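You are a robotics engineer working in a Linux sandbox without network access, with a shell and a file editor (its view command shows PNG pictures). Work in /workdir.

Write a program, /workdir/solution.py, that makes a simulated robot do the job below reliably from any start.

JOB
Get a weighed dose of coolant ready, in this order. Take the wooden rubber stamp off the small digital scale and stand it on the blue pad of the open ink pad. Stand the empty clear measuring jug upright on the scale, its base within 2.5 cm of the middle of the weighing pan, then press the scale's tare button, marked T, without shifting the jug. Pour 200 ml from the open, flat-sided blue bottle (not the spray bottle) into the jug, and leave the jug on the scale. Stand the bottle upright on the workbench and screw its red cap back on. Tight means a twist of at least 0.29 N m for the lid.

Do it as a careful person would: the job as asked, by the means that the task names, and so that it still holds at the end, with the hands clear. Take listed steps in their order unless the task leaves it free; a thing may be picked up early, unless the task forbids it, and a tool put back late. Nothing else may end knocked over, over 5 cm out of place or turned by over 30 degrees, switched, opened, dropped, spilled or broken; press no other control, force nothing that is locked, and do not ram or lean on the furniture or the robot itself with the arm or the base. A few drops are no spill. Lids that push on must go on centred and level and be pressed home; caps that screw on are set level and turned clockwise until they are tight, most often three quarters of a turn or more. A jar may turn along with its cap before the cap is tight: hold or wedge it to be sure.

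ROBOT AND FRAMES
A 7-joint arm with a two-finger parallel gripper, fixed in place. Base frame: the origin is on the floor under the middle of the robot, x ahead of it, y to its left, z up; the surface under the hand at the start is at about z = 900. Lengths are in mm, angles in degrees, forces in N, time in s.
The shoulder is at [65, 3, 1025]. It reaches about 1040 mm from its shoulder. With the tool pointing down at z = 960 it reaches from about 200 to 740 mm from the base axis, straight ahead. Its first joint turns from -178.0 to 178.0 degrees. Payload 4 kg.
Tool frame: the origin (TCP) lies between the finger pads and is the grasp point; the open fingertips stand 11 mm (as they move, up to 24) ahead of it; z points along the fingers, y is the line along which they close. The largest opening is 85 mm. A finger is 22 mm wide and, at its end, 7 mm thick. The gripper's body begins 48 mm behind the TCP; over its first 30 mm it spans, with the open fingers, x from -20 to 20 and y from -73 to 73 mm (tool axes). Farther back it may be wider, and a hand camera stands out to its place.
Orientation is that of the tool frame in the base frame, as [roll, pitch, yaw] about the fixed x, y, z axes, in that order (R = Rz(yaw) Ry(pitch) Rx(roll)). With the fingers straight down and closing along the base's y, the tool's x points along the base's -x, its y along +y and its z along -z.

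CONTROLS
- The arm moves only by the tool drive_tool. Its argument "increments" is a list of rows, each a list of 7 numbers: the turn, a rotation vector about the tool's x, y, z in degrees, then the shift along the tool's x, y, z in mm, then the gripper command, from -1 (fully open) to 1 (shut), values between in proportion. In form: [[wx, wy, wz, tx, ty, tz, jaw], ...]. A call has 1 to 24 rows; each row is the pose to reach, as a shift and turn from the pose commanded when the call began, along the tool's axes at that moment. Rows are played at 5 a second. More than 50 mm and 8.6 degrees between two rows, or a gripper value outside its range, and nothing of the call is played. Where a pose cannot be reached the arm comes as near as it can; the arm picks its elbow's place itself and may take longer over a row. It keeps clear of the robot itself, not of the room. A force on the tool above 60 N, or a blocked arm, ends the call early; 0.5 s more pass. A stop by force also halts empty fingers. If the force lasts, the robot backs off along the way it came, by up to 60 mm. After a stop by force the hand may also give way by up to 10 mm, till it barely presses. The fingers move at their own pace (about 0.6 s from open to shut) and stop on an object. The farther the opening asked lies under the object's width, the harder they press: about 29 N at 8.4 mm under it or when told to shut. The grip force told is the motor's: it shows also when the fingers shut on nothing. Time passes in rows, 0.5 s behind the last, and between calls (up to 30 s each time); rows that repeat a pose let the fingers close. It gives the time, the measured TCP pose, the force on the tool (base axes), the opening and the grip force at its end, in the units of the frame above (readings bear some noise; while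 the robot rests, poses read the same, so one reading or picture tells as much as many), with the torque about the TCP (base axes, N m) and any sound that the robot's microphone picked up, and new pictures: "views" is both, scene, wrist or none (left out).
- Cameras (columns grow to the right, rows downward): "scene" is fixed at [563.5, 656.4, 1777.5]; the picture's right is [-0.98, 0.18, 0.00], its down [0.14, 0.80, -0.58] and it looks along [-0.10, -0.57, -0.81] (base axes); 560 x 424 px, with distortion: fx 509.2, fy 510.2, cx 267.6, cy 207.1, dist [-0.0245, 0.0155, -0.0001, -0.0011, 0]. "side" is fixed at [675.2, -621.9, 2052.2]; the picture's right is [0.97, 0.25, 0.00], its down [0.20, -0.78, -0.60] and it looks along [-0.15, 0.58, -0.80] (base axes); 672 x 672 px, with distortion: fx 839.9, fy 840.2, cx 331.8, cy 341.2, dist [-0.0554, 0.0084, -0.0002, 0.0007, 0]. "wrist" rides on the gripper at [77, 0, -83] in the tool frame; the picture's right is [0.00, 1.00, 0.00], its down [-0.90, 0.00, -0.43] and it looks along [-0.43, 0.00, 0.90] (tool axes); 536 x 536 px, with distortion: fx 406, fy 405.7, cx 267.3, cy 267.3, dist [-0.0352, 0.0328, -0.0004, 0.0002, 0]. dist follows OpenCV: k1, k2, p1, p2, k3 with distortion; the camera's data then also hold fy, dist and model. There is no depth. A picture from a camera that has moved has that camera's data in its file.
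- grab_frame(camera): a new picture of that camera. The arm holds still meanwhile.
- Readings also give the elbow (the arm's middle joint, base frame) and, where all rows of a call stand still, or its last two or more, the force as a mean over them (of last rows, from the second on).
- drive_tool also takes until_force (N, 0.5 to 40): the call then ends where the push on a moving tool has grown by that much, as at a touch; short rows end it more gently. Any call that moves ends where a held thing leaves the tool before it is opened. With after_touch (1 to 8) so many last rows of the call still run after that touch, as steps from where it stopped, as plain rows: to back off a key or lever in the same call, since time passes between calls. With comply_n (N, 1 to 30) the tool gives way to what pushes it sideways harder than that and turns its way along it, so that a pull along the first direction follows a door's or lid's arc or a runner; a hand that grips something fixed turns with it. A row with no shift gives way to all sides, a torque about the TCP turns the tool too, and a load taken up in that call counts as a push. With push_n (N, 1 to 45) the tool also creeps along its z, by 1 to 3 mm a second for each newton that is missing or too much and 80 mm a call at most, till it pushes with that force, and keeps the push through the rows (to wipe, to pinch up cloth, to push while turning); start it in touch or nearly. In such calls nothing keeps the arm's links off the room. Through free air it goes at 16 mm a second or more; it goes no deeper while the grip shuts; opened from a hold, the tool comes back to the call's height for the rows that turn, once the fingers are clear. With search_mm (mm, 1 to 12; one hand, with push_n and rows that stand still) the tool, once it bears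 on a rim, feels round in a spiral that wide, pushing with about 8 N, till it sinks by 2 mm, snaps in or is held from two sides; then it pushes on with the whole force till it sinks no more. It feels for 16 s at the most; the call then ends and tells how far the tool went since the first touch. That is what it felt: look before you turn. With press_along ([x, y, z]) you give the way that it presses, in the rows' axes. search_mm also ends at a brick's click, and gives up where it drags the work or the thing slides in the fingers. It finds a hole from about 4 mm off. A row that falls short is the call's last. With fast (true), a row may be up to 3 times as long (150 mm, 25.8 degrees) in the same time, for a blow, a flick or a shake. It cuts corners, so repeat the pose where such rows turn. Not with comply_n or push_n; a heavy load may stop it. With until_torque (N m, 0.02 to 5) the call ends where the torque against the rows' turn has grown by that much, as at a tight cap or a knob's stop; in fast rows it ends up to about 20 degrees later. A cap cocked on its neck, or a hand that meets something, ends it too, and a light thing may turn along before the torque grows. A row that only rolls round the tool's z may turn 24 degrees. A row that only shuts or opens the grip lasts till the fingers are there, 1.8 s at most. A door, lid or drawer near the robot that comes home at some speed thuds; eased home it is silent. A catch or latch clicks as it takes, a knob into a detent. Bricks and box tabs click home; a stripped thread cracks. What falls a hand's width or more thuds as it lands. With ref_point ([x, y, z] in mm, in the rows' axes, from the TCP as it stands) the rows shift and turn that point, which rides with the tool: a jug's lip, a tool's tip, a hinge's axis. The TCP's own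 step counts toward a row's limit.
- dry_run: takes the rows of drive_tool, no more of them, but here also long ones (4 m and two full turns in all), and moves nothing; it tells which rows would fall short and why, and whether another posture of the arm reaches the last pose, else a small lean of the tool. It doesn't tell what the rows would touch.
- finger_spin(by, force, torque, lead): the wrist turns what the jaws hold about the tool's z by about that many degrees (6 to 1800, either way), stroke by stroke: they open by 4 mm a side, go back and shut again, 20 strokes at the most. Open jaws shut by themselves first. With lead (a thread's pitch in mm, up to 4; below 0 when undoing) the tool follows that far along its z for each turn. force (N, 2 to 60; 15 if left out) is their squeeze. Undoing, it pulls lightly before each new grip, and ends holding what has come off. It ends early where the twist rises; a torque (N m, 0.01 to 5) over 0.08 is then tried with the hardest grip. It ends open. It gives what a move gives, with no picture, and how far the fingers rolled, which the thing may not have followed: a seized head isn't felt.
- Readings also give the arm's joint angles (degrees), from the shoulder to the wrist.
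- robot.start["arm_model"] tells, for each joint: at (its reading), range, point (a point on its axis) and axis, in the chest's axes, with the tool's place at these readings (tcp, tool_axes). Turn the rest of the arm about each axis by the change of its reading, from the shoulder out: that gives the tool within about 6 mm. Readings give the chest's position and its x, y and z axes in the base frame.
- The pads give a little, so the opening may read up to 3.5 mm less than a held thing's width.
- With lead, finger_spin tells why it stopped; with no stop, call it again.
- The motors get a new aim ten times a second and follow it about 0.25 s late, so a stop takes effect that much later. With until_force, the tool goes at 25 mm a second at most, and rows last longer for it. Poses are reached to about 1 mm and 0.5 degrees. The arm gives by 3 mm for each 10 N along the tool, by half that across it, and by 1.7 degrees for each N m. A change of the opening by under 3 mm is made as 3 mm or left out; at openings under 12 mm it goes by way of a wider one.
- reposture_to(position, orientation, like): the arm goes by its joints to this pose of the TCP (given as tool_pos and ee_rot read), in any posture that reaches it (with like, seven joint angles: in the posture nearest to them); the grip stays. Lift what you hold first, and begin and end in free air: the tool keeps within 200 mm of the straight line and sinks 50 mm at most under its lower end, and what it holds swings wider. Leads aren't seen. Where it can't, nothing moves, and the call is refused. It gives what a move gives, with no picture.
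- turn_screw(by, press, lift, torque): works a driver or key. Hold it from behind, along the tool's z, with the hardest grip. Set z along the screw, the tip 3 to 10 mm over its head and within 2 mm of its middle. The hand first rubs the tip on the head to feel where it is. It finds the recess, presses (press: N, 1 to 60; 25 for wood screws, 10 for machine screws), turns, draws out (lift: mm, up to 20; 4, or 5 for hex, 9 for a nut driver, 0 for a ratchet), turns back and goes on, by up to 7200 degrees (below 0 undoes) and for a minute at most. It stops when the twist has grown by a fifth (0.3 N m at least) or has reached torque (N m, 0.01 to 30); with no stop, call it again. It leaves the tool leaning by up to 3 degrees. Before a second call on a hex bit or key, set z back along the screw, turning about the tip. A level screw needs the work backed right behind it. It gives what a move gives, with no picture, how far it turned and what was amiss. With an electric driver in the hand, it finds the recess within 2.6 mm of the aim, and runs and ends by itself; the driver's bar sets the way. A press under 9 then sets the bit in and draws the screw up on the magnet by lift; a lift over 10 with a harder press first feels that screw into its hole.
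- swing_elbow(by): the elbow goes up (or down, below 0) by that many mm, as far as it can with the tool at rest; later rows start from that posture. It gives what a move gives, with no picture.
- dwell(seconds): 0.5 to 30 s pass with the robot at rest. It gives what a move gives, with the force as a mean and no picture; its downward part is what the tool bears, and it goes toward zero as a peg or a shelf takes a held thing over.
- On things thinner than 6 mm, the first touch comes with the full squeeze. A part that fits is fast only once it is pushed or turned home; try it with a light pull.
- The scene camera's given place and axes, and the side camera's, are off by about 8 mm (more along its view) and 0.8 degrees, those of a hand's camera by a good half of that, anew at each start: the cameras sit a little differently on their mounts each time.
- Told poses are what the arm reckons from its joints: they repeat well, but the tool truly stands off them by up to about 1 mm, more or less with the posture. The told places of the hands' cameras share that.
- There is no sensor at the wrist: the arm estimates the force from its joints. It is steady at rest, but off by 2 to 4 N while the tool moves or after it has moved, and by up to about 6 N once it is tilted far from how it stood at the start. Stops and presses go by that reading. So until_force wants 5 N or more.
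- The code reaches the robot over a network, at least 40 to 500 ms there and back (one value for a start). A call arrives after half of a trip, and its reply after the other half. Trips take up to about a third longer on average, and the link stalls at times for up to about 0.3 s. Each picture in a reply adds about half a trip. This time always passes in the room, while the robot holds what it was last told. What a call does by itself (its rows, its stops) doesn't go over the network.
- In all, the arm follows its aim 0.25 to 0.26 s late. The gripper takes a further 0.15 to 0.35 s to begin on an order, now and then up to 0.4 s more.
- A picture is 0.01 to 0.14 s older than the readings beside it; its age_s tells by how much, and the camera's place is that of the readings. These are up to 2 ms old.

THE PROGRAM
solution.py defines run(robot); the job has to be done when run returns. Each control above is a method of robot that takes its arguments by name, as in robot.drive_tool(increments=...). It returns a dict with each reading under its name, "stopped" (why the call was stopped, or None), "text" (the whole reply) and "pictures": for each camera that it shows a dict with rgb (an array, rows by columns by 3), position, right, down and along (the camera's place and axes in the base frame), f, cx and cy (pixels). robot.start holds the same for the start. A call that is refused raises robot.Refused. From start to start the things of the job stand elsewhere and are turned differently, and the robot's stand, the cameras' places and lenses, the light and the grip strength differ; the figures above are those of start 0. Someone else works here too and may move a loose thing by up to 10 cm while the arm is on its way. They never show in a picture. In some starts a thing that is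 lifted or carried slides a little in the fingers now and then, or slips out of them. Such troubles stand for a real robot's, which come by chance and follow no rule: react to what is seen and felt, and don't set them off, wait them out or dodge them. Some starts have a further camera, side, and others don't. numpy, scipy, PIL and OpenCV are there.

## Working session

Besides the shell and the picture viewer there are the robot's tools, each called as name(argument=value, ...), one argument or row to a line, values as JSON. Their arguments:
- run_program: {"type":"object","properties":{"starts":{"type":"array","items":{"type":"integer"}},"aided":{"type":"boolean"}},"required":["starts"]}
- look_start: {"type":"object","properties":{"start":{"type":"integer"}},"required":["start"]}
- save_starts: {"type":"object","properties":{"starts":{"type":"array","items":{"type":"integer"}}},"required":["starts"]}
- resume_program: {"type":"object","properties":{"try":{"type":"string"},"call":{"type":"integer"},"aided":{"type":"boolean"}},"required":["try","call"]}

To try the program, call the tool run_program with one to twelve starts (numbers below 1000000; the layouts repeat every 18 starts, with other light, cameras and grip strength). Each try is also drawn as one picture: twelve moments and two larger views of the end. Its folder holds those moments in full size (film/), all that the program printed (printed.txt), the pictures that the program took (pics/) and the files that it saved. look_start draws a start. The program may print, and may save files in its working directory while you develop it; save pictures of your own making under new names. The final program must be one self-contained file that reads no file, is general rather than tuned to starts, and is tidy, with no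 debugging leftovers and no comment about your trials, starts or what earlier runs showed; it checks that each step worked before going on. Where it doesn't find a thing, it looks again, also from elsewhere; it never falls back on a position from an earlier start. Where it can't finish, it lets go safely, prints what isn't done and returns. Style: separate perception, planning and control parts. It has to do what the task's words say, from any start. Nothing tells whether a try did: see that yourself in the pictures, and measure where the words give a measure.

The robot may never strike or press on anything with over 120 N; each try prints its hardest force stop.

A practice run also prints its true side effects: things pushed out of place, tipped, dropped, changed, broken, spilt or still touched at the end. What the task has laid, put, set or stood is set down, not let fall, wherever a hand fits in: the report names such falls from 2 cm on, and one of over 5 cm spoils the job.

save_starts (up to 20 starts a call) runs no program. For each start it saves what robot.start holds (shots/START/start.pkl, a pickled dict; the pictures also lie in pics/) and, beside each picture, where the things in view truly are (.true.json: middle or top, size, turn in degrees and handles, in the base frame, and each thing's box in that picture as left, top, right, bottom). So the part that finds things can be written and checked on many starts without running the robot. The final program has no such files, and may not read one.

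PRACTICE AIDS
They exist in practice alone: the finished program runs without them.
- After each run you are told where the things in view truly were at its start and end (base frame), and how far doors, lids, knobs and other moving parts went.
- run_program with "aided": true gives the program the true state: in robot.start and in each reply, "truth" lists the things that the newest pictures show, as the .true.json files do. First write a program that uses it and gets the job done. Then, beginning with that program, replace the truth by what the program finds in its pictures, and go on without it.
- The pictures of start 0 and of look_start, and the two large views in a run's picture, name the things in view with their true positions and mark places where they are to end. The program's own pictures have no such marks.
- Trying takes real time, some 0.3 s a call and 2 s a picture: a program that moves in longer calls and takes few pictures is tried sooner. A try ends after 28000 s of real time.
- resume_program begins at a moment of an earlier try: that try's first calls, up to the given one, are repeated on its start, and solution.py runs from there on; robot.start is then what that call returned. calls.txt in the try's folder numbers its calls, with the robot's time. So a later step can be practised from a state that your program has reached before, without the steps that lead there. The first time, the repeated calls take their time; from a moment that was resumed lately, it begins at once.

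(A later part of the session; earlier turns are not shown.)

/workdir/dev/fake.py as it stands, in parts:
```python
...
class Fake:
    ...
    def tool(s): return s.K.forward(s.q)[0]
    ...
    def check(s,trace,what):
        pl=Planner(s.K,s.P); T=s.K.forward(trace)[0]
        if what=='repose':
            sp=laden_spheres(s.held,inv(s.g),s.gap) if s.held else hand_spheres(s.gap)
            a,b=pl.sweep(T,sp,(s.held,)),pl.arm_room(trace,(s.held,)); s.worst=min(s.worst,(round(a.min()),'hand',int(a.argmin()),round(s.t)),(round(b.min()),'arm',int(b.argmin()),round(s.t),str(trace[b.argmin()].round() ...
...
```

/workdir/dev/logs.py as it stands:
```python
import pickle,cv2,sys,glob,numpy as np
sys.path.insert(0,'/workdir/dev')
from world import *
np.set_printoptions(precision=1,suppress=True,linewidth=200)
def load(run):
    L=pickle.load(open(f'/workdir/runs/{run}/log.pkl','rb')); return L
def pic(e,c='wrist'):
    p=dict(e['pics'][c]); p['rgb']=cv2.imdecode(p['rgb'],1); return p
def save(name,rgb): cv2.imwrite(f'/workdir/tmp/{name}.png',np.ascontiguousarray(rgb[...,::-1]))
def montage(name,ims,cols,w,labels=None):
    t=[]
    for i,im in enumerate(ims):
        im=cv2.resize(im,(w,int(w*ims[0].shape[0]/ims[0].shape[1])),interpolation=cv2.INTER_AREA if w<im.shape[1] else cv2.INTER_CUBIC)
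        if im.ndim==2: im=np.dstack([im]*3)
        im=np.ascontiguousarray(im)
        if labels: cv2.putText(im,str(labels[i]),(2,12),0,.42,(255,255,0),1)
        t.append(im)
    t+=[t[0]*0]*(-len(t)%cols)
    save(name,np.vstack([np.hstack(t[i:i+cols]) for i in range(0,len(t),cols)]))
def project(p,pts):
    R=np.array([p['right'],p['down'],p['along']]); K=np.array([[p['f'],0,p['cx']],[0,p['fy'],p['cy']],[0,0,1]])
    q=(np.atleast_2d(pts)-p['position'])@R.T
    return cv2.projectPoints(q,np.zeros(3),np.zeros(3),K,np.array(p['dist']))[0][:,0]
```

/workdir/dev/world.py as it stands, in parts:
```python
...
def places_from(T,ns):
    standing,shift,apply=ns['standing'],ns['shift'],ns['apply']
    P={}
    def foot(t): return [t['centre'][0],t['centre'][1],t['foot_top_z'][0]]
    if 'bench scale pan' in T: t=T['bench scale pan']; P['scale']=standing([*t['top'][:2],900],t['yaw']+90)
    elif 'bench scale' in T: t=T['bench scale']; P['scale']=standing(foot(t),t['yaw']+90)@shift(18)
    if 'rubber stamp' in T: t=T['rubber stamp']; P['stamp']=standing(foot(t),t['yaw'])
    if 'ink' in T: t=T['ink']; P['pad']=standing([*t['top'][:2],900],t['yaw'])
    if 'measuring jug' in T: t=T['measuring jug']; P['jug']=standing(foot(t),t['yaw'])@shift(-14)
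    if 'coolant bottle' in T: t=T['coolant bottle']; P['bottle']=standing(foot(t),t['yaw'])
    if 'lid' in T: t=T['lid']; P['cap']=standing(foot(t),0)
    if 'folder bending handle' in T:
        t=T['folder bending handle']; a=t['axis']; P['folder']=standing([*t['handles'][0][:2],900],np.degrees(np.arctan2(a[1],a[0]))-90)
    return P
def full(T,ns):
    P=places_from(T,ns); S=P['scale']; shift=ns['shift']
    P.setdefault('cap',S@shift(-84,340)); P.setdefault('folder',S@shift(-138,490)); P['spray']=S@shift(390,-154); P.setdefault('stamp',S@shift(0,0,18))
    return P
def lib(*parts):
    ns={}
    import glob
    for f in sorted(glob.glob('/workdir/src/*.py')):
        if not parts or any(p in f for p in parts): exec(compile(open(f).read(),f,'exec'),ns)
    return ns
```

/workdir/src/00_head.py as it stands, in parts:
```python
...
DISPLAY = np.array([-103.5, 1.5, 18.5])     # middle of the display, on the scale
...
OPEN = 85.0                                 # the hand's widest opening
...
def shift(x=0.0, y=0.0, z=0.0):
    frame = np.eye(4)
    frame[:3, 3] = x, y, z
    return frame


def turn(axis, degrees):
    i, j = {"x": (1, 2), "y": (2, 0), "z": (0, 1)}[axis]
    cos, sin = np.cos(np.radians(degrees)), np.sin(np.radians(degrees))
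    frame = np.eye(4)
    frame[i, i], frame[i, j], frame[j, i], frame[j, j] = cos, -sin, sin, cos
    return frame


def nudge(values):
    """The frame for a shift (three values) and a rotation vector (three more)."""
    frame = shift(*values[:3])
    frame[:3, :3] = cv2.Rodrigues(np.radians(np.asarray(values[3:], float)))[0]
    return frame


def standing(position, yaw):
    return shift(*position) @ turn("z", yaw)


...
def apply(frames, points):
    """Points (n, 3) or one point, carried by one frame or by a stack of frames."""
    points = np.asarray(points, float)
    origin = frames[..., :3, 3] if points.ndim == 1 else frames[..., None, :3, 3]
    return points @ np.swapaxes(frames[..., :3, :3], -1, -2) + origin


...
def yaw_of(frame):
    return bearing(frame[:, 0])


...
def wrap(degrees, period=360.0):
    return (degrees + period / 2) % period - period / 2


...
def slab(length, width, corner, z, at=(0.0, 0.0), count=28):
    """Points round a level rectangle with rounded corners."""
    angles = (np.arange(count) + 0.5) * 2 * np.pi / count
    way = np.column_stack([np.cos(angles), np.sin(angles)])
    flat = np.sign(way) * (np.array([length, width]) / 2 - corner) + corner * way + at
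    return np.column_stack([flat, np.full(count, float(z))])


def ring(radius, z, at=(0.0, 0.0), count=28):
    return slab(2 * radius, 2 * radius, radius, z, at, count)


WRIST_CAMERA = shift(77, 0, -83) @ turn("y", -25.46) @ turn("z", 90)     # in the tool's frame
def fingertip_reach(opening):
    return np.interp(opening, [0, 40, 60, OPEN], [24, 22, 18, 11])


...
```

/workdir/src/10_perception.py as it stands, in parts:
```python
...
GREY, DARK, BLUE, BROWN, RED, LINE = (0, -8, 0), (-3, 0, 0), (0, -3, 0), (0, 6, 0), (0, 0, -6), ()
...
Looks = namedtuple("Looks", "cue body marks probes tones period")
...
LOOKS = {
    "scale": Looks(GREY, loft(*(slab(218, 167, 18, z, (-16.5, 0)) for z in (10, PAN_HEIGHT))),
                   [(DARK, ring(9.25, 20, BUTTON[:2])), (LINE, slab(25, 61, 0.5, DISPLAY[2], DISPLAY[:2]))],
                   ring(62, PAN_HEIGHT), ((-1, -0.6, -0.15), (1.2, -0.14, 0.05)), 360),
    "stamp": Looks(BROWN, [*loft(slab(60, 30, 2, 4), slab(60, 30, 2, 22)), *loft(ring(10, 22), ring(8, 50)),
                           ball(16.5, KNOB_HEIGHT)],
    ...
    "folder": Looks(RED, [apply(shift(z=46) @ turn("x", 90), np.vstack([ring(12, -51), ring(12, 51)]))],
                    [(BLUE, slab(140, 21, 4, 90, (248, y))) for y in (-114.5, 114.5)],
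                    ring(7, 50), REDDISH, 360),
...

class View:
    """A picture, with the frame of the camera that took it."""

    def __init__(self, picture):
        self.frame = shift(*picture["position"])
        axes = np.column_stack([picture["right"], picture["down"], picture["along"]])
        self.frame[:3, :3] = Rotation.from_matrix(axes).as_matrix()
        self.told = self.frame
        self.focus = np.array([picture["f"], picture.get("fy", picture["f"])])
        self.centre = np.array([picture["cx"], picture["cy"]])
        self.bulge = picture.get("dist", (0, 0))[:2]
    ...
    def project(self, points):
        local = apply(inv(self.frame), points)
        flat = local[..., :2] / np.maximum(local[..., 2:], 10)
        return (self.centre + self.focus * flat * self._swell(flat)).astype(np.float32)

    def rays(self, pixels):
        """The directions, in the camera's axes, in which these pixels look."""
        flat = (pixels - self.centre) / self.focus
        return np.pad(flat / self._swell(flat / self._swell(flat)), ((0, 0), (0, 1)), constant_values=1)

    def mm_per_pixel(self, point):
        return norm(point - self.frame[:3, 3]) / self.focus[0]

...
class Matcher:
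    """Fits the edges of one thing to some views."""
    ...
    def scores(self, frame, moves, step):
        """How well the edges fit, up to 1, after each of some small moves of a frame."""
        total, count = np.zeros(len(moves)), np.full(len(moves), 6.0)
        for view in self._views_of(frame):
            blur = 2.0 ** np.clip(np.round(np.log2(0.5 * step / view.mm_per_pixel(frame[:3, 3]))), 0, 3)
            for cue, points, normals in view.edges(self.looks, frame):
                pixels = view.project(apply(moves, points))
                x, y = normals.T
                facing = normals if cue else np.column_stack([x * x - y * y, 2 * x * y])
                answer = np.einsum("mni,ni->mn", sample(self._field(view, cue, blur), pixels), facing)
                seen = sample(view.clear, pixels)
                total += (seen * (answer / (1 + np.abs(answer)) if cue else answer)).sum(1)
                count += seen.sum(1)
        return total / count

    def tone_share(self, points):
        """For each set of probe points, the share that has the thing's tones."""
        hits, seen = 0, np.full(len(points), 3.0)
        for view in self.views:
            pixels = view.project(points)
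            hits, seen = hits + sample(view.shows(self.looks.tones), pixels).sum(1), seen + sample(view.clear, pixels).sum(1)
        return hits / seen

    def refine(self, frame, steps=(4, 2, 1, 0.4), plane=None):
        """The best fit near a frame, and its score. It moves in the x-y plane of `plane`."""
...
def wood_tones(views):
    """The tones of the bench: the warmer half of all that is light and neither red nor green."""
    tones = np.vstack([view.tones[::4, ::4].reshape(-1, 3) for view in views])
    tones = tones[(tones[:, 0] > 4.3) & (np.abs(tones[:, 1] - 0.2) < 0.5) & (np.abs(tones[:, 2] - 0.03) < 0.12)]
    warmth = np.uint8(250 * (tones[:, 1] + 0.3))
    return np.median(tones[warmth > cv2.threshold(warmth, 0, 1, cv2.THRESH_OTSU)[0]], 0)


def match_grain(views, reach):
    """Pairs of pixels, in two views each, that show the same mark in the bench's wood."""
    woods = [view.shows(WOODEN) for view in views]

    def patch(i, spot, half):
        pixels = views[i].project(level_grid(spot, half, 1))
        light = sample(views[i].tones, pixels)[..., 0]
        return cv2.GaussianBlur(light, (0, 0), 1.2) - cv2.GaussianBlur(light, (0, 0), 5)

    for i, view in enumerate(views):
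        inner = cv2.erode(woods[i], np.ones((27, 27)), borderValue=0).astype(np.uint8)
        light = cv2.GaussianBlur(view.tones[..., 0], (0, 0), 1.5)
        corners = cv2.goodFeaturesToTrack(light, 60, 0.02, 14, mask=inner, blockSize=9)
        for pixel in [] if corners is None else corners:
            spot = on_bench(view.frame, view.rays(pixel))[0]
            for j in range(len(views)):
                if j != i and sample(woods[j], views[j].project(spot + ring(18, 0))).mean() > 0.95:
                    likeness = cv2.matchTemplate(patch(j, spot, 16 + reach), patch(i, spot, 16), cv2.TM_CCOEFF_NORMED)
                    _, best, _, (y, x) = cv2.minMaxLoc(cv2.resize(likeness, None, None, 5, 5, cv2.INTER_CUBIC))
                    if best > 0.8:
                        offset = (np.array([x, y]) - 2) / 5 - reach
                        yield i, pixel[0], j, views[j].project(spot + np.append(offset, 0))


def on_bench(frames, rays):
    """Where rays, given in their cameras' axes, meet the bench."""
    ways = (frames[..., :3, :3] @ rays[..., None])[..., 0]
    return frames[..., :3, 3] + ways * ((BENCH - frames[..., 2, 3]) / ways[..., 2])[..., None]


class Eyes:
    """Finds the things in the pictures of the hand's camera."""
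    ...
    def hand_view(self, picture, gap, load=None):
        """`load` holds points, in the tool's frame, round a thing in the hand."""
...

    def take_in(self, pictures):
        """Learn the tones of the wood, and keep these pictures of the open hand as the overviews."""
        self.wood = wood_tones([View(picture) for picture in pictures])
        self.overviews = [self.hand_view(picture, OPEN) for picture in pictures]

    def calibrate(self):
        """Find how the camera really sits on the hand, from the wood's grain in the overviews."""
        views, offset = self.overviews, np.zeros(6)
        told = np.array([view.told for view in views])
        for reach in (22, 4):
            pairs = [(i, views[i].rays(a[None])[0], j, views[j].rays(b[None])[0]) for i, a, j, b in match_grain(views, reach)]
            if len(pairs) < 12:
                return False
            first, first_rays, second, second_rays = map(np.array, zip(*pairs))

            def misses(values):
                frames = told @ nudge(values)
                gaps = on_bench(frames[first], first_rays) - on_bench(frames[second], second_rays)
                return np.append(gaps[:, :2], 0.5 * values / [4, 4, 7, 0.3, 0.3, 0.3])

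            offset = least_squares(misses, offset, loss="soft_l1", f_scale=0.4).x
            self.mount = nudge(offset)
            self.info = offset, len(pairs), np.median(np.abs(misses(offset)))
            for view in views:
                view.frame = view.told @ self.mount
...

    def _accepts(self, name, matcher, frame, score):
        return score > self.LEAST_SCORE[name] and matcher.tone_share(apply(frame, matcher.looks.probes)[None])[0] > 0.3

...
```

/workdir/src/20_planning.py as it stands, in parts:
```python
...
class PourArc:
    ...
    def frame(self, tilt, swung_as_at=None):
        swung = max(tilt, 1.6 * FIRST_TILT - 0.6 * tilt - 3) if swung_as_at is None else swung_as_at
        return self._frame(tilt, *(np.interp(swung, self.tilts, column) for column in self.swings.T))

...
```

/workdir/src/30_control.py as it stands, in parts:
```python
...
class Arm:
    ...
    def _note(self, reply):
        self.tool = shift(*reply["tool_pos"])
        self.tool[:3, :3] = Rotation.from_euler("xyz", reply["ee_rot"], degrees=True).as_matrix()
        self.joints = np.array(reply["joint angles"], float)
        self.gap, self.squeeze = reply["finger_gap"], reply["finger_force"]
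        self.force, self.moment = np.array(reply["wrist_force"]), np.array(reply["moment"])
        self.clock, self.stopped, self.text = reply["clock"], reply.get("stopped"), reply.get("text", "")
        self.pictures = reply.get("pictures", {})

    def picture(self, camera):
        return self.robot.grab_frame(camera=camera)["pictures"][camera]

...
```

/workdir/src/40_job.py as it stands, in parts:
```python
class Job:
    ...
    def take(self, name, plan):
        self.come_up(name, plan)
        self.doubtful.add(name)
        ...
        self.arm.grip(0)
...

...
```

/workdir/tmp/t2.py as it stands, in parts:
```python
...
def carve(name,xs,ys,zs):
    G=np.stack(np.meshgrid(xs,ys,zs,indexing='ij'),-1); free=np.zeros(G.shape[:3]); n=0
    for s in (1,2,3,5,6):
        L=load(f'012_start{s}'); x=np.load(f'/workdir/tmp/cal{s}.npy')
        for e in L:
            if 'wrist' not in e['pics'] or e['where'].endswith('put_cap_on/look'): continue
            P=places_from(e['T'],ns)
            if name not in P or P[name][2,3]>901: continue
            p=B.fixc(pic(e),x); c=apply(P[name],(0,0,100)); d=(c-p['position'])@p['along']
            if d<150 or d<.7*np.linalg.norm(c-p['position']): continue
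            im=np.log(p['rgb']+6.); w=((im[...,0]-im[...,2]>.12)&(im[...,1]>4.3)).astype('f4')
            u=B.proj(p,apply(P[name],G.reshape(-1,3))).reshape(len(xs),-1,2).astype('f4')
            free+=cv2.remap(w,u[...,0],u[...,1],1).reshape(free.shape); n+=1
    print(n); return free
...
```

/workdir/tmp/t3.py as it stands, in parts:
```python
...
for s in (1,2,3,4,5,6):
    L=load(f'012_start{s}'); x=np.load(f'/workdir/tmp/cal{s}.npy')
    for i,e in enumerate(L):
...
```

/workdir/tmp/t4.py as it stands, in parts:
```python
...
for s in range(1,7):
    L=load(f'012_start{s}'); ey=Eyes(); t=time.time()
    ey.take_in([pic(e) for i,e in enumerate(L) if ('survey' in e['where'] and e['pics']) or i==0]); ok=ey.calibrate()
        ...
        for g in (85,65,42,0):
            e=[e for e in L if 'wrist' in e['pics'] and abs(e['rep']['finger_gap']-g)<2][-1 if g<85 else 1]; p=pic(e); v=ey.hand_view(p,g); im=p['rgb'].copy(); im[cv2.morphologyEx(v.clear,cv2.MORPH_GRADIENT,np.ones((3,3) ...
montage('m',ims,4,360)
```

```bash
cd /workdir && python - <<'E'
p='/workdir/src/10_perception.py'; s=open(p).read()
s=s.replace("[(BLUE, slab(140, 21, 4, 90, (248, y))) for y in (-114.5, 114.5)]","[(BLUE, np.vstack([slab(140, 21, 4, z, (248, y)) for z in (10, 90)])) for y in (-114.5, 114.5)]")
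s=s.replace("                count += seen.sum(1)\n","                count += (0.92 * seen + 0.08).sum(1)\n").replace("np.full(len(moves), 6.0)","np.full(len(moves), 1.0)")
i=s.index("    def take_in("); j=s.index("    def _accepts(")
s=s[:i]+'''    def take_in(self, pictures):
        """Keep these pictures as the overviews, and learn the wood's tones from them."""
        self.wood = wood_tones([View(picture) for picture in pictures])
        self.overviews = [self.hand_view(picture, OPEN) for picture in pictures]

    def calibrate(self, pictures):
        """Find how the camera really sits on the hand, from the wood's grain in these pictures."""
        self.take_in(pictures)
        views = self.overviews
        pairs = [(i, views[i].rays(a)[0], j, views[j].rays(b)[0]) for i, a, j, b in match_grain(views)]
        if len(pairs) < 30:
            return False
        first, first_rays, second, second_rays = map(np.array, zip(*pairs))

        def misses(offset):
            frames = np.array([view.told for view in views]) @ nudge(offset)
            gaps = on_bench(frames[first], first_rays) - on_bench(frames[second], second_rays)
            return np.append(gaps[:, :2], offset / [4, 4, 7, 0.3, 0.3, 0.3])

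        self.mount = nudge(least_squares(misses, np.zeros(6), loss="soft_l1", f_scale=0.4).x)
        self.take_in(pictures)
        return True

'''+s[j:]
s=s.replace("def match_grain(views, reach):","def match_grain(views, reach=25):").replace("yield i, pixel[0], j, views[j].project(spot + np.append(offset, 0))","yield i, pixel, j, views[j].project([spot + np.append(offset, 0)])")
open(p,'w').write(s)
E
cat > tmp/t5.py <<'E'
import sys,time; sys.path.insert(0,'/workdir/dev')
from logs import *
ns=lib(); globals().update({k:v for k,v in ns.items() if k not in('load',)}); np.set_printoptions(precision=1)
R={}; rng=np.random.default_rng(0)
for s in range(1,7):
    L=load(f'012_start{s}'); ey=Eyes()
    ey.calibrate([pic(e) for i,e in enumerate(L) if ('survey' in e['where'] and e['pics']) or i==0]); prev=None;k=0
    for i,e in enumerate(L):
        w=e['where'].replace('dev_run/','').replace('transfer/','').replace('/look','').replace('/confirm','.c').replace('/come_up','')
        if 'wrist' not in e['pics'] or 'survey' in w or i==0: continue
        k=k+1 if w==prev else 0; prev=w
        P=full(e['T'],ns); gap=e['rep']['finger_gap']; tool=View(pic(e)).told@inv(WRIST_CAMERA); held=None
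        if w=='move_stamp/take.c': names=['stamp']
        elif w=='move_stamp.c': names,held=(['pad'],'stamp') if gap<40 else (['stamp','pad'],None)
        elif w=='move_jug/take.c': names=['jug']
        elif w=='move_jug.c': names=['scale'] if gap<20 else ['jug','scale']
        elif w in('tare.c','tare'): names=['scale','jug']
        elif w in('pour/take.c','weigh/take.c','pour.c'): names=['bottle']; w=('neck' if gap<70 else 'body')+w[-7:][:4]; k=int(tool[2,3]>1210)+int(tool[2,3]>1150)+int(tool[2,3]>1050)
        elif w=='put_cap_on/take.c': names=['cap']
        elif w=='put_cap_on.c' or (w=='put_cap_on' and 1150<tool[2,3]<1162): names,held=['bottle'],'cap'
        else: continue
        load_=None if not held else apply(inv(tool)@P[held],np.vstack(LOOKS[held].body)*[1.1,1.1,1])
        v=ey.hand_view(pic(e),gap,load_)
        for n in names:
            m=Matcher(LOOKS[n],[v]); f,sc=m.refine(P[n]@standing([*rng.normal(0,3,2),0],rng.normal(0,2))); ts=m.tone_share(apply(f,m.looks.probes)[None])[0]
            neg=[]
            for t in range(8):
                g,s2=m.refine(shift(*turn('z',t*45+rng.uniform(0,45))[:3,0]*rng.uniform(30,100))@P[n])
                if norm((g-P[n])[:3,3])>8 and m.tone_share(apply(g,m.looks.probes)[None])[0]>.3: neg.append(s2)
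            R.setdefault((w,k,n),[]).append((norm((f-P[n])[:2,3]),abs(wrap(yaw_of(f)-yaw_of(P[n]))) if n!='cap' else 0,sc,max(neg+[0]),ts))
for k,v in R.items():
    v=np.array(v); print(k,'err',v[:,0],'yaw',v[:,1].max().round(1),'score',(v[:,2]*100).astype(int),'neg',(v[:,3]*100).astype(int),'tone',v[:,4].min().round(2))
E
time python tmp/t5.py
```

```text
('move_stamp/take.c', 0, 'stamp') err [2.  0.8 1.8 0.9 0.7 1.1] yaw 3.4 score [66 58 64 74 70 68] neg [ 0 18  0 16  0 18] tone 0.9
('move_stamp/take.c', 1, 'stamp') err [1.5 1.  1.3 0.9 0.8 0.8] yaw 5.8 score [48 52 57 64 63 63] neg [ 0 10 11  0  0  0] tone 0.87
('move_stamp.c', 0, 'pad') err [1.3 4.1 2.5 3.9 1.9 1.8] yaw 1.6 score [48 51 52 55 50 44] neg [0 5 0 0 0 0] tone 0.0
('move_stamp.c', 1, 'stamp') err [2.2 1.8 1.6 2.3 1.  0.9] yaw 1.6 score [86 81 87 86 85 84] neg [0 0 0 0 0 0] tone 0.9
('move_stamp.c', 1, 'pad') err [1.  4.2 0.7 3.5 1.  1.8] yaw 0.9 score [48 50 55 51 53 47] neg [ 7 20 25  0  0 28] tone 0.68
('neck/tak', 3, 'bottle') err [2.  1.9 1.4 1.4 2.  4.5 3.6 0.8 0.5 0.4] yaw 1.0 score [56 56 58 68 67 66 69 69 67 68] neg [12  7  0  7 14  8  0 13 27 17] tone 0.87
('neck/tak', 2, 'bottle') err [1.4 1.3 0.4 0.9 1.8 3.3 3.3 0.9 0.2 0.6] yaw 1.8 score [56 57 55 71 72 63 64 68 65 70] neg [ 9 13 11 12  8 11  6 12 13  0] tone 0.81
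('move_jug/take.c', 0, 'jug') err [1.4 1.2 0.5 2.3 3.5 1.3 2.5] yaw 1.6 score [69 62 60 59 66 73 59] neg [11 17 15 13 10 16 16] tone 0.89
('move_jug/take.c', 1, 'jug') err [2.8 3.8 1.4 0.2 3.1 1.4 2.8] yaw 1.2 score [66 47 65 66 66 70 59] neg [14 16 14 14 15 15 20] tone 0.88
('move_jug.c', 0, 'scale') err [2.6 0.4 2.3 1.7 1.  0.4] yaw 0.4 score [59 52 51 51 58 58] neg [30 22 27 31 31 27] tone 0.86
('move_jug.c', 1, 'jug') err [0.5 0.5 2.9 1.8 1.9 1.3] yaw 1.5 score [65 53 53 69 65 69] neg [20 16 21 29 18 21] tone 0.89
('move_jug.c', 1, 'scale') err [2.4 0.6 2.1 2.3 1.1 1.1] yaw 0.8 score [62 59 66 61 58 63] neg [20 20 27 29 29 20] tone 0.89
('tare.c', 0, 'scale') err [2.  0.3 1.9 3.1 0.7 0.4] yaw 0.8 score [65 66 66 53 73 70] neg [26 21 24 20 32 31] tone 0.84
('tare.c', 0, 'jug') err [2.  0.7 2.8 5.2 0.3 0.3] yaw 12.2 score [65 61 66 49 57 53] neg [27 18 23 23 22 26] tone 0.79
('tare.c', 1, 'scale') err [2.1 0.4 2.1 3.3 1.5 1.4] yaw 1.0 score [59 58 64 54 56 57] neg [28 27 17 26 27 19] tone 0.79
('tare.c', 1, 'jug') err [2.  0.4 2.3 3.4 0.5 0. ] yaw 10.1 score [56 60 62 44 46 48] neg [24 17 16 13 18 14] tone 0.0
('tare', 0, 'scale') err [1.9 0.4 2.  2.9 0.5 0.9] yaw 0.8 score [64 65 67 64 78 70] neg [17 23 23 21 37 31] tone 0.84
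('tare', 0, 'jug') err [2.  1.6 2.7 4.7 0.1 0.6] yaw 9.7 score [62 59 65 50 53 51] neg [16 16 23 17 22 16] tone 0.74
('neckpour', 2, 'bottle') err [1.6 1.9 3.8 1.3] yaw 0.7 score [60 67 67 68] neg [ 9 34  5 14] tone 0.84
('body/tak', 2, 'bottle') err [1.6 1.6 1.5 3.  0.5 2.3] yaw 0.4 score [71 65 69 64 68 67] neg [28  9 21 33 22 27] tone 0.56
('body/tak', 1, 'bottle') err [1.7 1.4 1.3 2.8 0.6 2. ] yaw 1.3 score [72 68 72 58 73 65] neg [43 27 18 10 23 30] tone 0.48
('body/tak', 0, 'bottle') err [1.4 2.3 2.4 2.6 2.3 5.4] yaw 3.0 score [29 28 37 23 29 37] neg [10  9 12 10 10 11] tone 0.61
('bodypour', 2, 'bottle') err [0.6 1.8 2.  2.6 0.4 1.9] yaw 0.5 score [71 65 69 63 68 67] neg [32 26  5 28 26 22] tone 0.58
('put_cap_on/take.c', 0, 'cap') err [1.5 1.3 1.2 3.3 0.2 0.7] yaw 0.0 score [56 58 58 58 59 57] neg [ 0  0  0  0 12  0] tone 0.52
('put_cap_on/take.c', 1, 'cap') err [1.3 1.  1.1 3.  0.2 1.1] yaw 0.0 score [55 58 57 57 58 55] neg [0 9 0 4 5 0] tone 0.9
('put_cap_on.c', 0, 'bottle') err [0.7 1.7 2.  1.4 1.3 1.7] yaw 2.5 score [57 55 50 53 46 55] neg [14  6 11 17 13 15] tone 0.82
('put_cap_on', 0, 'bottle') err [1.  1.7 2.1 1.8 1.6 1.6] yaw 3.1 score [52 50 50 45 45 53] neg [16  0 22 14 13  9] tone 0.82
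real	0m35.451s
user	0m35.348s
sys	0m0.275s
```

```bash
cd /workdir && cat > tmp/t6.py <<'E'
import sys,time; sys.path.insert(0,'/workdir/dev')
from logs import *
ns=lib(); globals().update({k:v for k,v in ns.items() if k not in('load',)}); np.set_printoptions(precision=2)
ims=[]
for s in range(1,7):
    L=load(f'012_start{s}'); x=np.load(f'/workdir/tmp/cal{s}.npy')[:6]
    ps=[pic(e) for i,e in enumerate(L) if ('survey' in e['where'] and e['pics']) or i==0]
    p=dict(ps[0]); p['rgb']=np.mean([q['rgb'] for q in ps],0).astype('u1'); v=View(p); v.frame=WRIST_CAMERA@nudge(x)
    im=cv2.resize(np.clip(p['rgb']*1.5,0,255).astype('u1'),None,None,3,3,cv2.INTER_CUBIC)
    for sy in(1,-1):
        for pt in itertools.product((11,-11),(42.6*sy,49.6*sy),(11,-26.5)):
            cv2.circle(im,tuple(int(t) for t in v.project(pt)*3+1),2,(255,0,0),-1)
        c=v.project((0,46*sy,3))*3; ims.append(cv2.getRectSubPix(im,(390,390),tuple(map(float,c))))
    if s==4:
        for i in range(155,178):
            e=L[i]; t=e['T']['lid']; print(i,e['where'][-18:],np.subtract(t['centre'],e['rep']['tool_pos']),t['tilt'],t['yaw'],np.subtract(t['centre'],e['T']['coolant bottle']['centre']))
montage('m',ims,6,260)
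E
python tmp/t6.py | awk 'NR%2==1'
```

```text
155 ke/grip/hold_still [  0.3  -0.3 -18.4] 0 45.0 [-163.  -55. -100.]
157 un/put_cap_on/look [  0.4  -0.6 -18.1] 0 45.0 [-163.  -56.   10.]
159 p_on/travel/repose [  8.8   3.3 -14.1] 32 -163.0 [-73.  15. 390.]
161 ap_on/confirm/look [  1.6  -0.6 -13.2] 1 -91.0 [ -5.  -3. 159.]
163 un/put_cap_on/look [  1.4   0.4 -13.1] 1 -91.0 [  2.   0. 134.]
165 un/put_cap_on/look [  1.7   0.  -13.1] 1 -91.0 [  2.   0. 123.]
167 un/put_cap_on/roll [  1.2  -1.2 -11.7] 0 -171.0 [  0.   0. 107.]
169 un/put_cap_on/roll [  0.1  -0.7 -11.6] 0 109.0 [  0.   0. 106.]
171 un/put_cap_on/roll [  0.4   0.4 -11.4] 0 29.0 [  0.   0. 105.]
173 un/put_cap_on/roll [  0.3   0.3 -10.7] 0 -31.0 [  0.   0. 105.]
175 un/put_cap_on/roll [  0.6   0.8 -10.6] 0 -50.0 [  0.   0. 105.]
177 n/put_cap_on/drive [  0.7   0.7 -10.6] 0 -50.0 [  0.   0. 105.]
```

View /workdir/tmp/m.png

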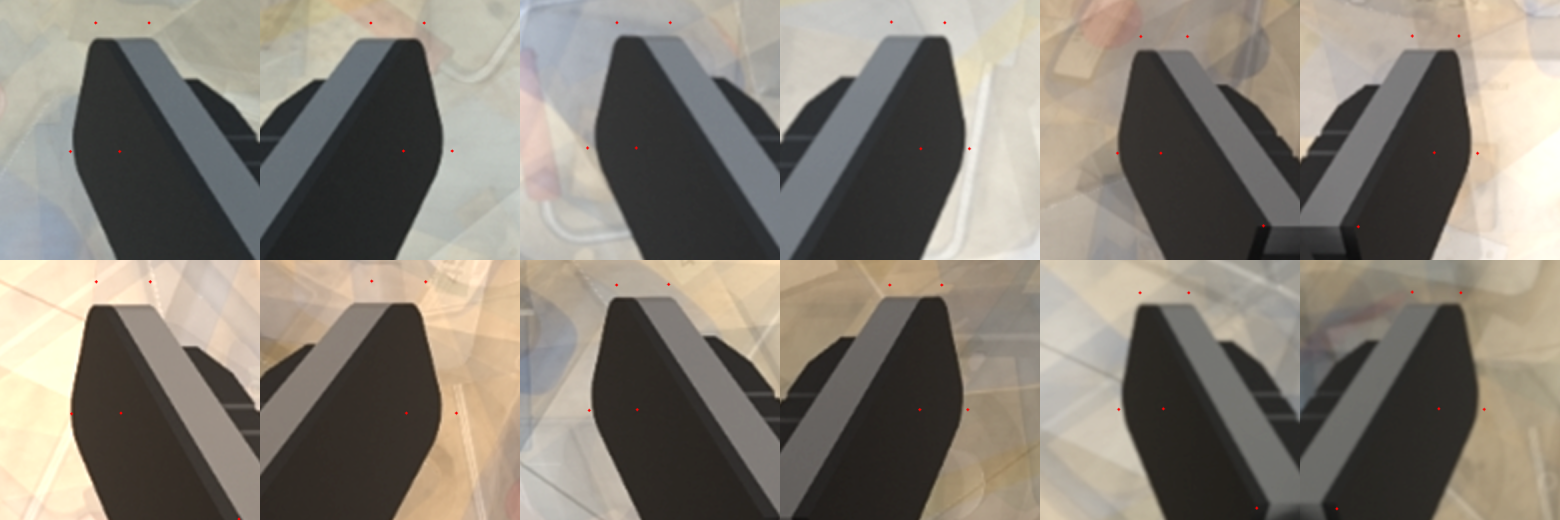

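```bash
cd /workdir && python - <<'E'
p='/workdir/src/10_perception.py'; s=open(p).read()
i=s.index("    def calibrate("); j=s.index("    def _accepts(")
s=s[:i]+'''    def calibrate(self, pictures):
        """Find how the camera really sits on the hand, from pictures taken with the hand open.

        Marks in the wood must come out at the same place from all sides, and the fingertips where
        they are.
        """
        self.take_in(pictures)
        views = self.overviews
        pairs = [(i, views[i].rays(a)[0], j, views[j].rays(b)[0]) for i, a, j, b in match_grain(views)]
        if len(pairs) < 30:
            return False
        first, first_rays, second, second_rays = map(np.array, zip(*pairs))
        blurred = View({**pictures[0], "rgb": np.mean([picture["rgb"] for picture in pictures], 0, np.float32)})

        def grain_misses(offset):
            frames = np.array([view.told for view in views]) @ nudge(offset)
            gaps = on_bench(frames[first], first_rays) - on_bench(frames[second], second_rays)
            return np.append(gaps[:, :2], offset / [4, 4, 7, 0.3, 0.3, 0.3])

        def all_misses(offset):
            blurred.frame = WRIST_CAMERA @ nudge(offset)
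            return np.append(grain_misses(offset), np.tile(0.25 * (blurred.project(tips) - tip_pixels), 30))

        rough = least_squares(grain_misses, np.zeros(6), loss="soft_l1", f_scale=0.4).x
        blurred.frame = WRIST_CAMERA @ nudge(rough)
        tips = np.array([(0, side * (OPEN / 2 + 3.5), fingertip_reach(OPEN)) for side in (1, -1)])
        fits = [Matcher(FINGERTIP, [blurred]).refine(shift(*tip), (1, 0.5, 0.2, 0.1)) for tip in tips]
        tip_pixels = blurred.project([frame[:3, 3] for frame, _ in fits])
        self.mount = nudge(least_squares(all_misses, rough, loss="soft_l1", f_scale=0.4).x)
        self.info = rough, self.mount[:3, 3], [(f[:2, 3], round(float(s), 2)) for f, s in fits]
        self.take_in(pictures)
        return True

'''+s[j:]
s=s.replace('''

class View:''','''FINGERTIP = Looks(DARK, [np.vstack([slab(width, 7, 0.5, z) for width, z in ((22, -12), (21.5, -3), (17.5, -0.4))])],
                  [], ring(1, -5), None, 0)


class View:''',1)
open(p,'w').write(s)
E
sed -i 's/prev=None;k=0$/prev=None;k=0; print(ey.info)/' tmp/t5.py; python tmp/t5.py | cut -c1-150 | sed 's/score.*//' 
```

```text
(array([ 2.5,  2. ,  8. ,  0.1, -0.2,  0.3]), array([2.5, 2. , 8. ]), [(array([ 0.4, 46.2]), 0.45), (array([  0.6, -45.7]), 0.49)])
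(array([-2. , -1.2,  6.9,  0.1,  0.3, -0.4]), array([-2. , -1.2,  6.9]), [(array([ 0.1, 46.7]), 0.42), (array([  0., -46.]), 0.45)])
(array([-3.6,  4.3, -7. ,  0.3,  0.2, -0.1]), array([-3.6,  4.3, -7. ]), [(array([-0.1, 46.2]), 0.4), (array([  0., -46.]), 0.47)])
(array([ 2.8,  4.1,  9.8, -0. ,  0.3, -0.1]), array([2.8, 4.1, 9.8]), [(array([-0.4, 44.2]), 0.48), (array([ -0.4, -48.1]), 0.44)])
(array([-2.1,  0.6,  5.1, -0.2, -0.1,  0.4]), array([-2.1,  0.6,  5.1]), [(array([ 0., 46.]), 0.46), (array([  0.4, -46. ]), 0.45)])
(array([ 1.8, -1.5, -3. ,  0.2,  0. ,  0. ]), array([ 1.8, -1.5, -3. ]), [(array([ 0.1, 46.4]), 0.46), (array([  0.2, -45.8]), 0.38)])
('move_stamp/take.c', 0, 'stamp') err [2.  0.8 1.8 0.9 0.7 1.1] yaw 3.4 
('move_stamp/take.c', 1, 'stamp') err [1.5 1.  1.3 0.9 0.8 0.8] yaw 5.8 
('move_stamp.c', 0, 'pad') err [1.3 4.1 2.5 3.9 1.9 1.8] yaw 1.6 
('move_stamp.c', 1, 'stamp') err [2.2 1.8 1.6 2.3 1.  0.9] yaw 1.6 
('move_stamp.c', 1, 'pad') err [1.  4.2 0.7 3.5 1.  1.8] yaw 0.9 
('neck/tak', 3, 'bottle') err [2.  1.9 1.4 1.4 2.  4.5 3.6 0.8 0.5 0.4] yaw 1.0 
('neck/tak', 2, 'bottle') err [1.4 1.3 0.4 0.9 1.8 3.3 3.3 0.9 0.2 0.6] yaw 1.8 
('move_jug/take.c', 0, 'jug') err [1.4 1.2 0.5 2.3 3.5 1.3 2.5] yaw 1.6 
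('move_jug/take.c', 1, 'jug') err [2.8 3.8 1.4 0.2 3.1 1.4 2.8] yaw 1.2 
('move_jug.c', 0, 'scale') err [2.6 0.4 2.3 1.7 1.  0.4] yaw 0.4 
('move_jug.c', 1, 'jug') err [0.5 0.5 2.9 1.8 1.9 1.3] yaw 1.5 
('move_jug.c', 1, 'scale') err [2.4 0.6 2.1 2.3 1.1 1.1] yaw 0.8 
('tare.c', 0, 'scale') err [2.  0.3 1.9 3.1 0.7 0.4] yaw 0.8 
('tare.c', 0, 'jug') err [2.  0.7 2.8 5.2 0.3 0.3] yaw 12.2 
('tare.c', 1, 'scale') err [2.1 0.4 2.1 3.3 1.5 1.4] yaw 1.0 
('tare.c', 1, 'jug') err [2.  0.4 2.3 3.4 0.5 0. ] yaw 10.1 
('tare', 0, 'scale') err [1.9 0.4 2.  2.9 0.5 0.9] yaw 0.8 
('tare', 0, 'jug') err [2.  1.6 2.7 4.7 0.1 0.6] yaw 9.7 
('neckpour', 2, 'bottle') err [1.6 1.9 3.8 1.3] yaw 0.7 
('body/tak', 2, 'bottle') err [1.6 1.6 1.5 3.  0.5 2.3] yaw 0.4 
('body/tak', 1, 'bottle') err [1.7 1.4 1.3 2.8 0.6 2. ] yaw 1.3 
('body/tak', 0, 'bottle') err [1.4 2.3 2.4 2.6 2.3 5.4] yaw 3.0 
('bodypour', 2, 'bottle') err [0.6 1.8 2.  2.6 0.4 1.9] yaw 0.5 
('put_cap_on/take.c', 0, 'cap') err [1.5 1.3 1.2 3.3 0.2 0.7] yaw 0.0 
('put_cap_on/take.c', 1, 'cap') err [1.3 1.  1.1 3.  0.2 1.1] yaw 0.0 
('put_cap_on.c', 0, 'bottle') err [0.7 1.7 2.  1.4 1.3 1.7] yaw 2.5 
('put_cap_on', 0, 'bottle') err [1.  1.7 2.1 1.8 1.6 1.6] yaw 3.1 
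```

```bash
cd /workdir && cat > tmp/t7.py <<'E'
import sys,time; sys.path.insert(0,'/workdir/dev')
from logs import *; import cam0
ns=lib(); globals().update({k:v for k,v in ns.items() if k not in('load',)}); np.set_printoptions(precision=2)
D=[]
def rect(v,p,S,k=4):
    u,w=np.meshgrid(-(np.arange(72*k)-36*k+.5)/k,-(np.arange(32*k)-16*k+.5)/k)
    return cv2.remap(p['rgb'],v.project(apply(S,np.stack([w,u,0*u],-1)+DISPLAY)),None,cv2.INTER_CUBIC)
x=np.load('tmp/cal0.npy')[:6]
S8=cam0.load('008')
for i,t in zip(range(16,26),(0,0,0,6,7,22,37,78,83,118)):
    c=S8[i]; v=View(c); v.frame=v.told@nudge(x); D.append((t,rect(v,c,places_from(c['T'],ns)['scale']),v.mm_per_pixel(places_from(c['T'],ns)['scale'][:3,3])))
for s in range(1,7):
    L=load(f'012_start{s}'); ey=Eyes(); ey.calibrate([pic(e) for i,e in enumerate(L) if ('survey' in e['where'] and e['pics']) or i==0])
    for key,k,t in(('move_stamp/transfer/take/come_up/confirm/look',1,45),('tare/come_up/confirm/look',1,160),('tare/look',0,0),('weigh/look',3,951)):
        e=[e for e in L if e['where'].endswith(key)][k]; p=pic(e); v=ey.hand_view(p,e['rep']['finger_gap']); S=places_from(e['T'],ns)['scale']; S=Matcher(LOOKS['scale'],[v]).refine(S)[0]
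        D.append((t,rect(v,p,S),v.mm_per_pixel(apply(S,DISPLAY))))
    e=[e for e in L if e['where'].endswith('weigh') and e['pics']][0]; p=pic(e,'side')
pickle.dump(D,open('tmp/disp.pkl','wb'))
montage('m',[d[1] for d in D],6,250,[f'{i}:{d[0]} {d[2]:.2f}' for i,d in enumerate(D)])
E
python tmp/t7.py; python -c "
from PIL import ImageFont, features; print(features.check('freetype2')); print(ImageFont.load_default(20).getname())"; find / -iname "*.ttf" -o -iname "*.otf" -o -iname "*.afm" -o -iname "*.pfb" -o -iname "*.woff*" 2>/dev/null | grep -v ^/proc | head
```

```text
True
('Aileron', 'Regular')
```

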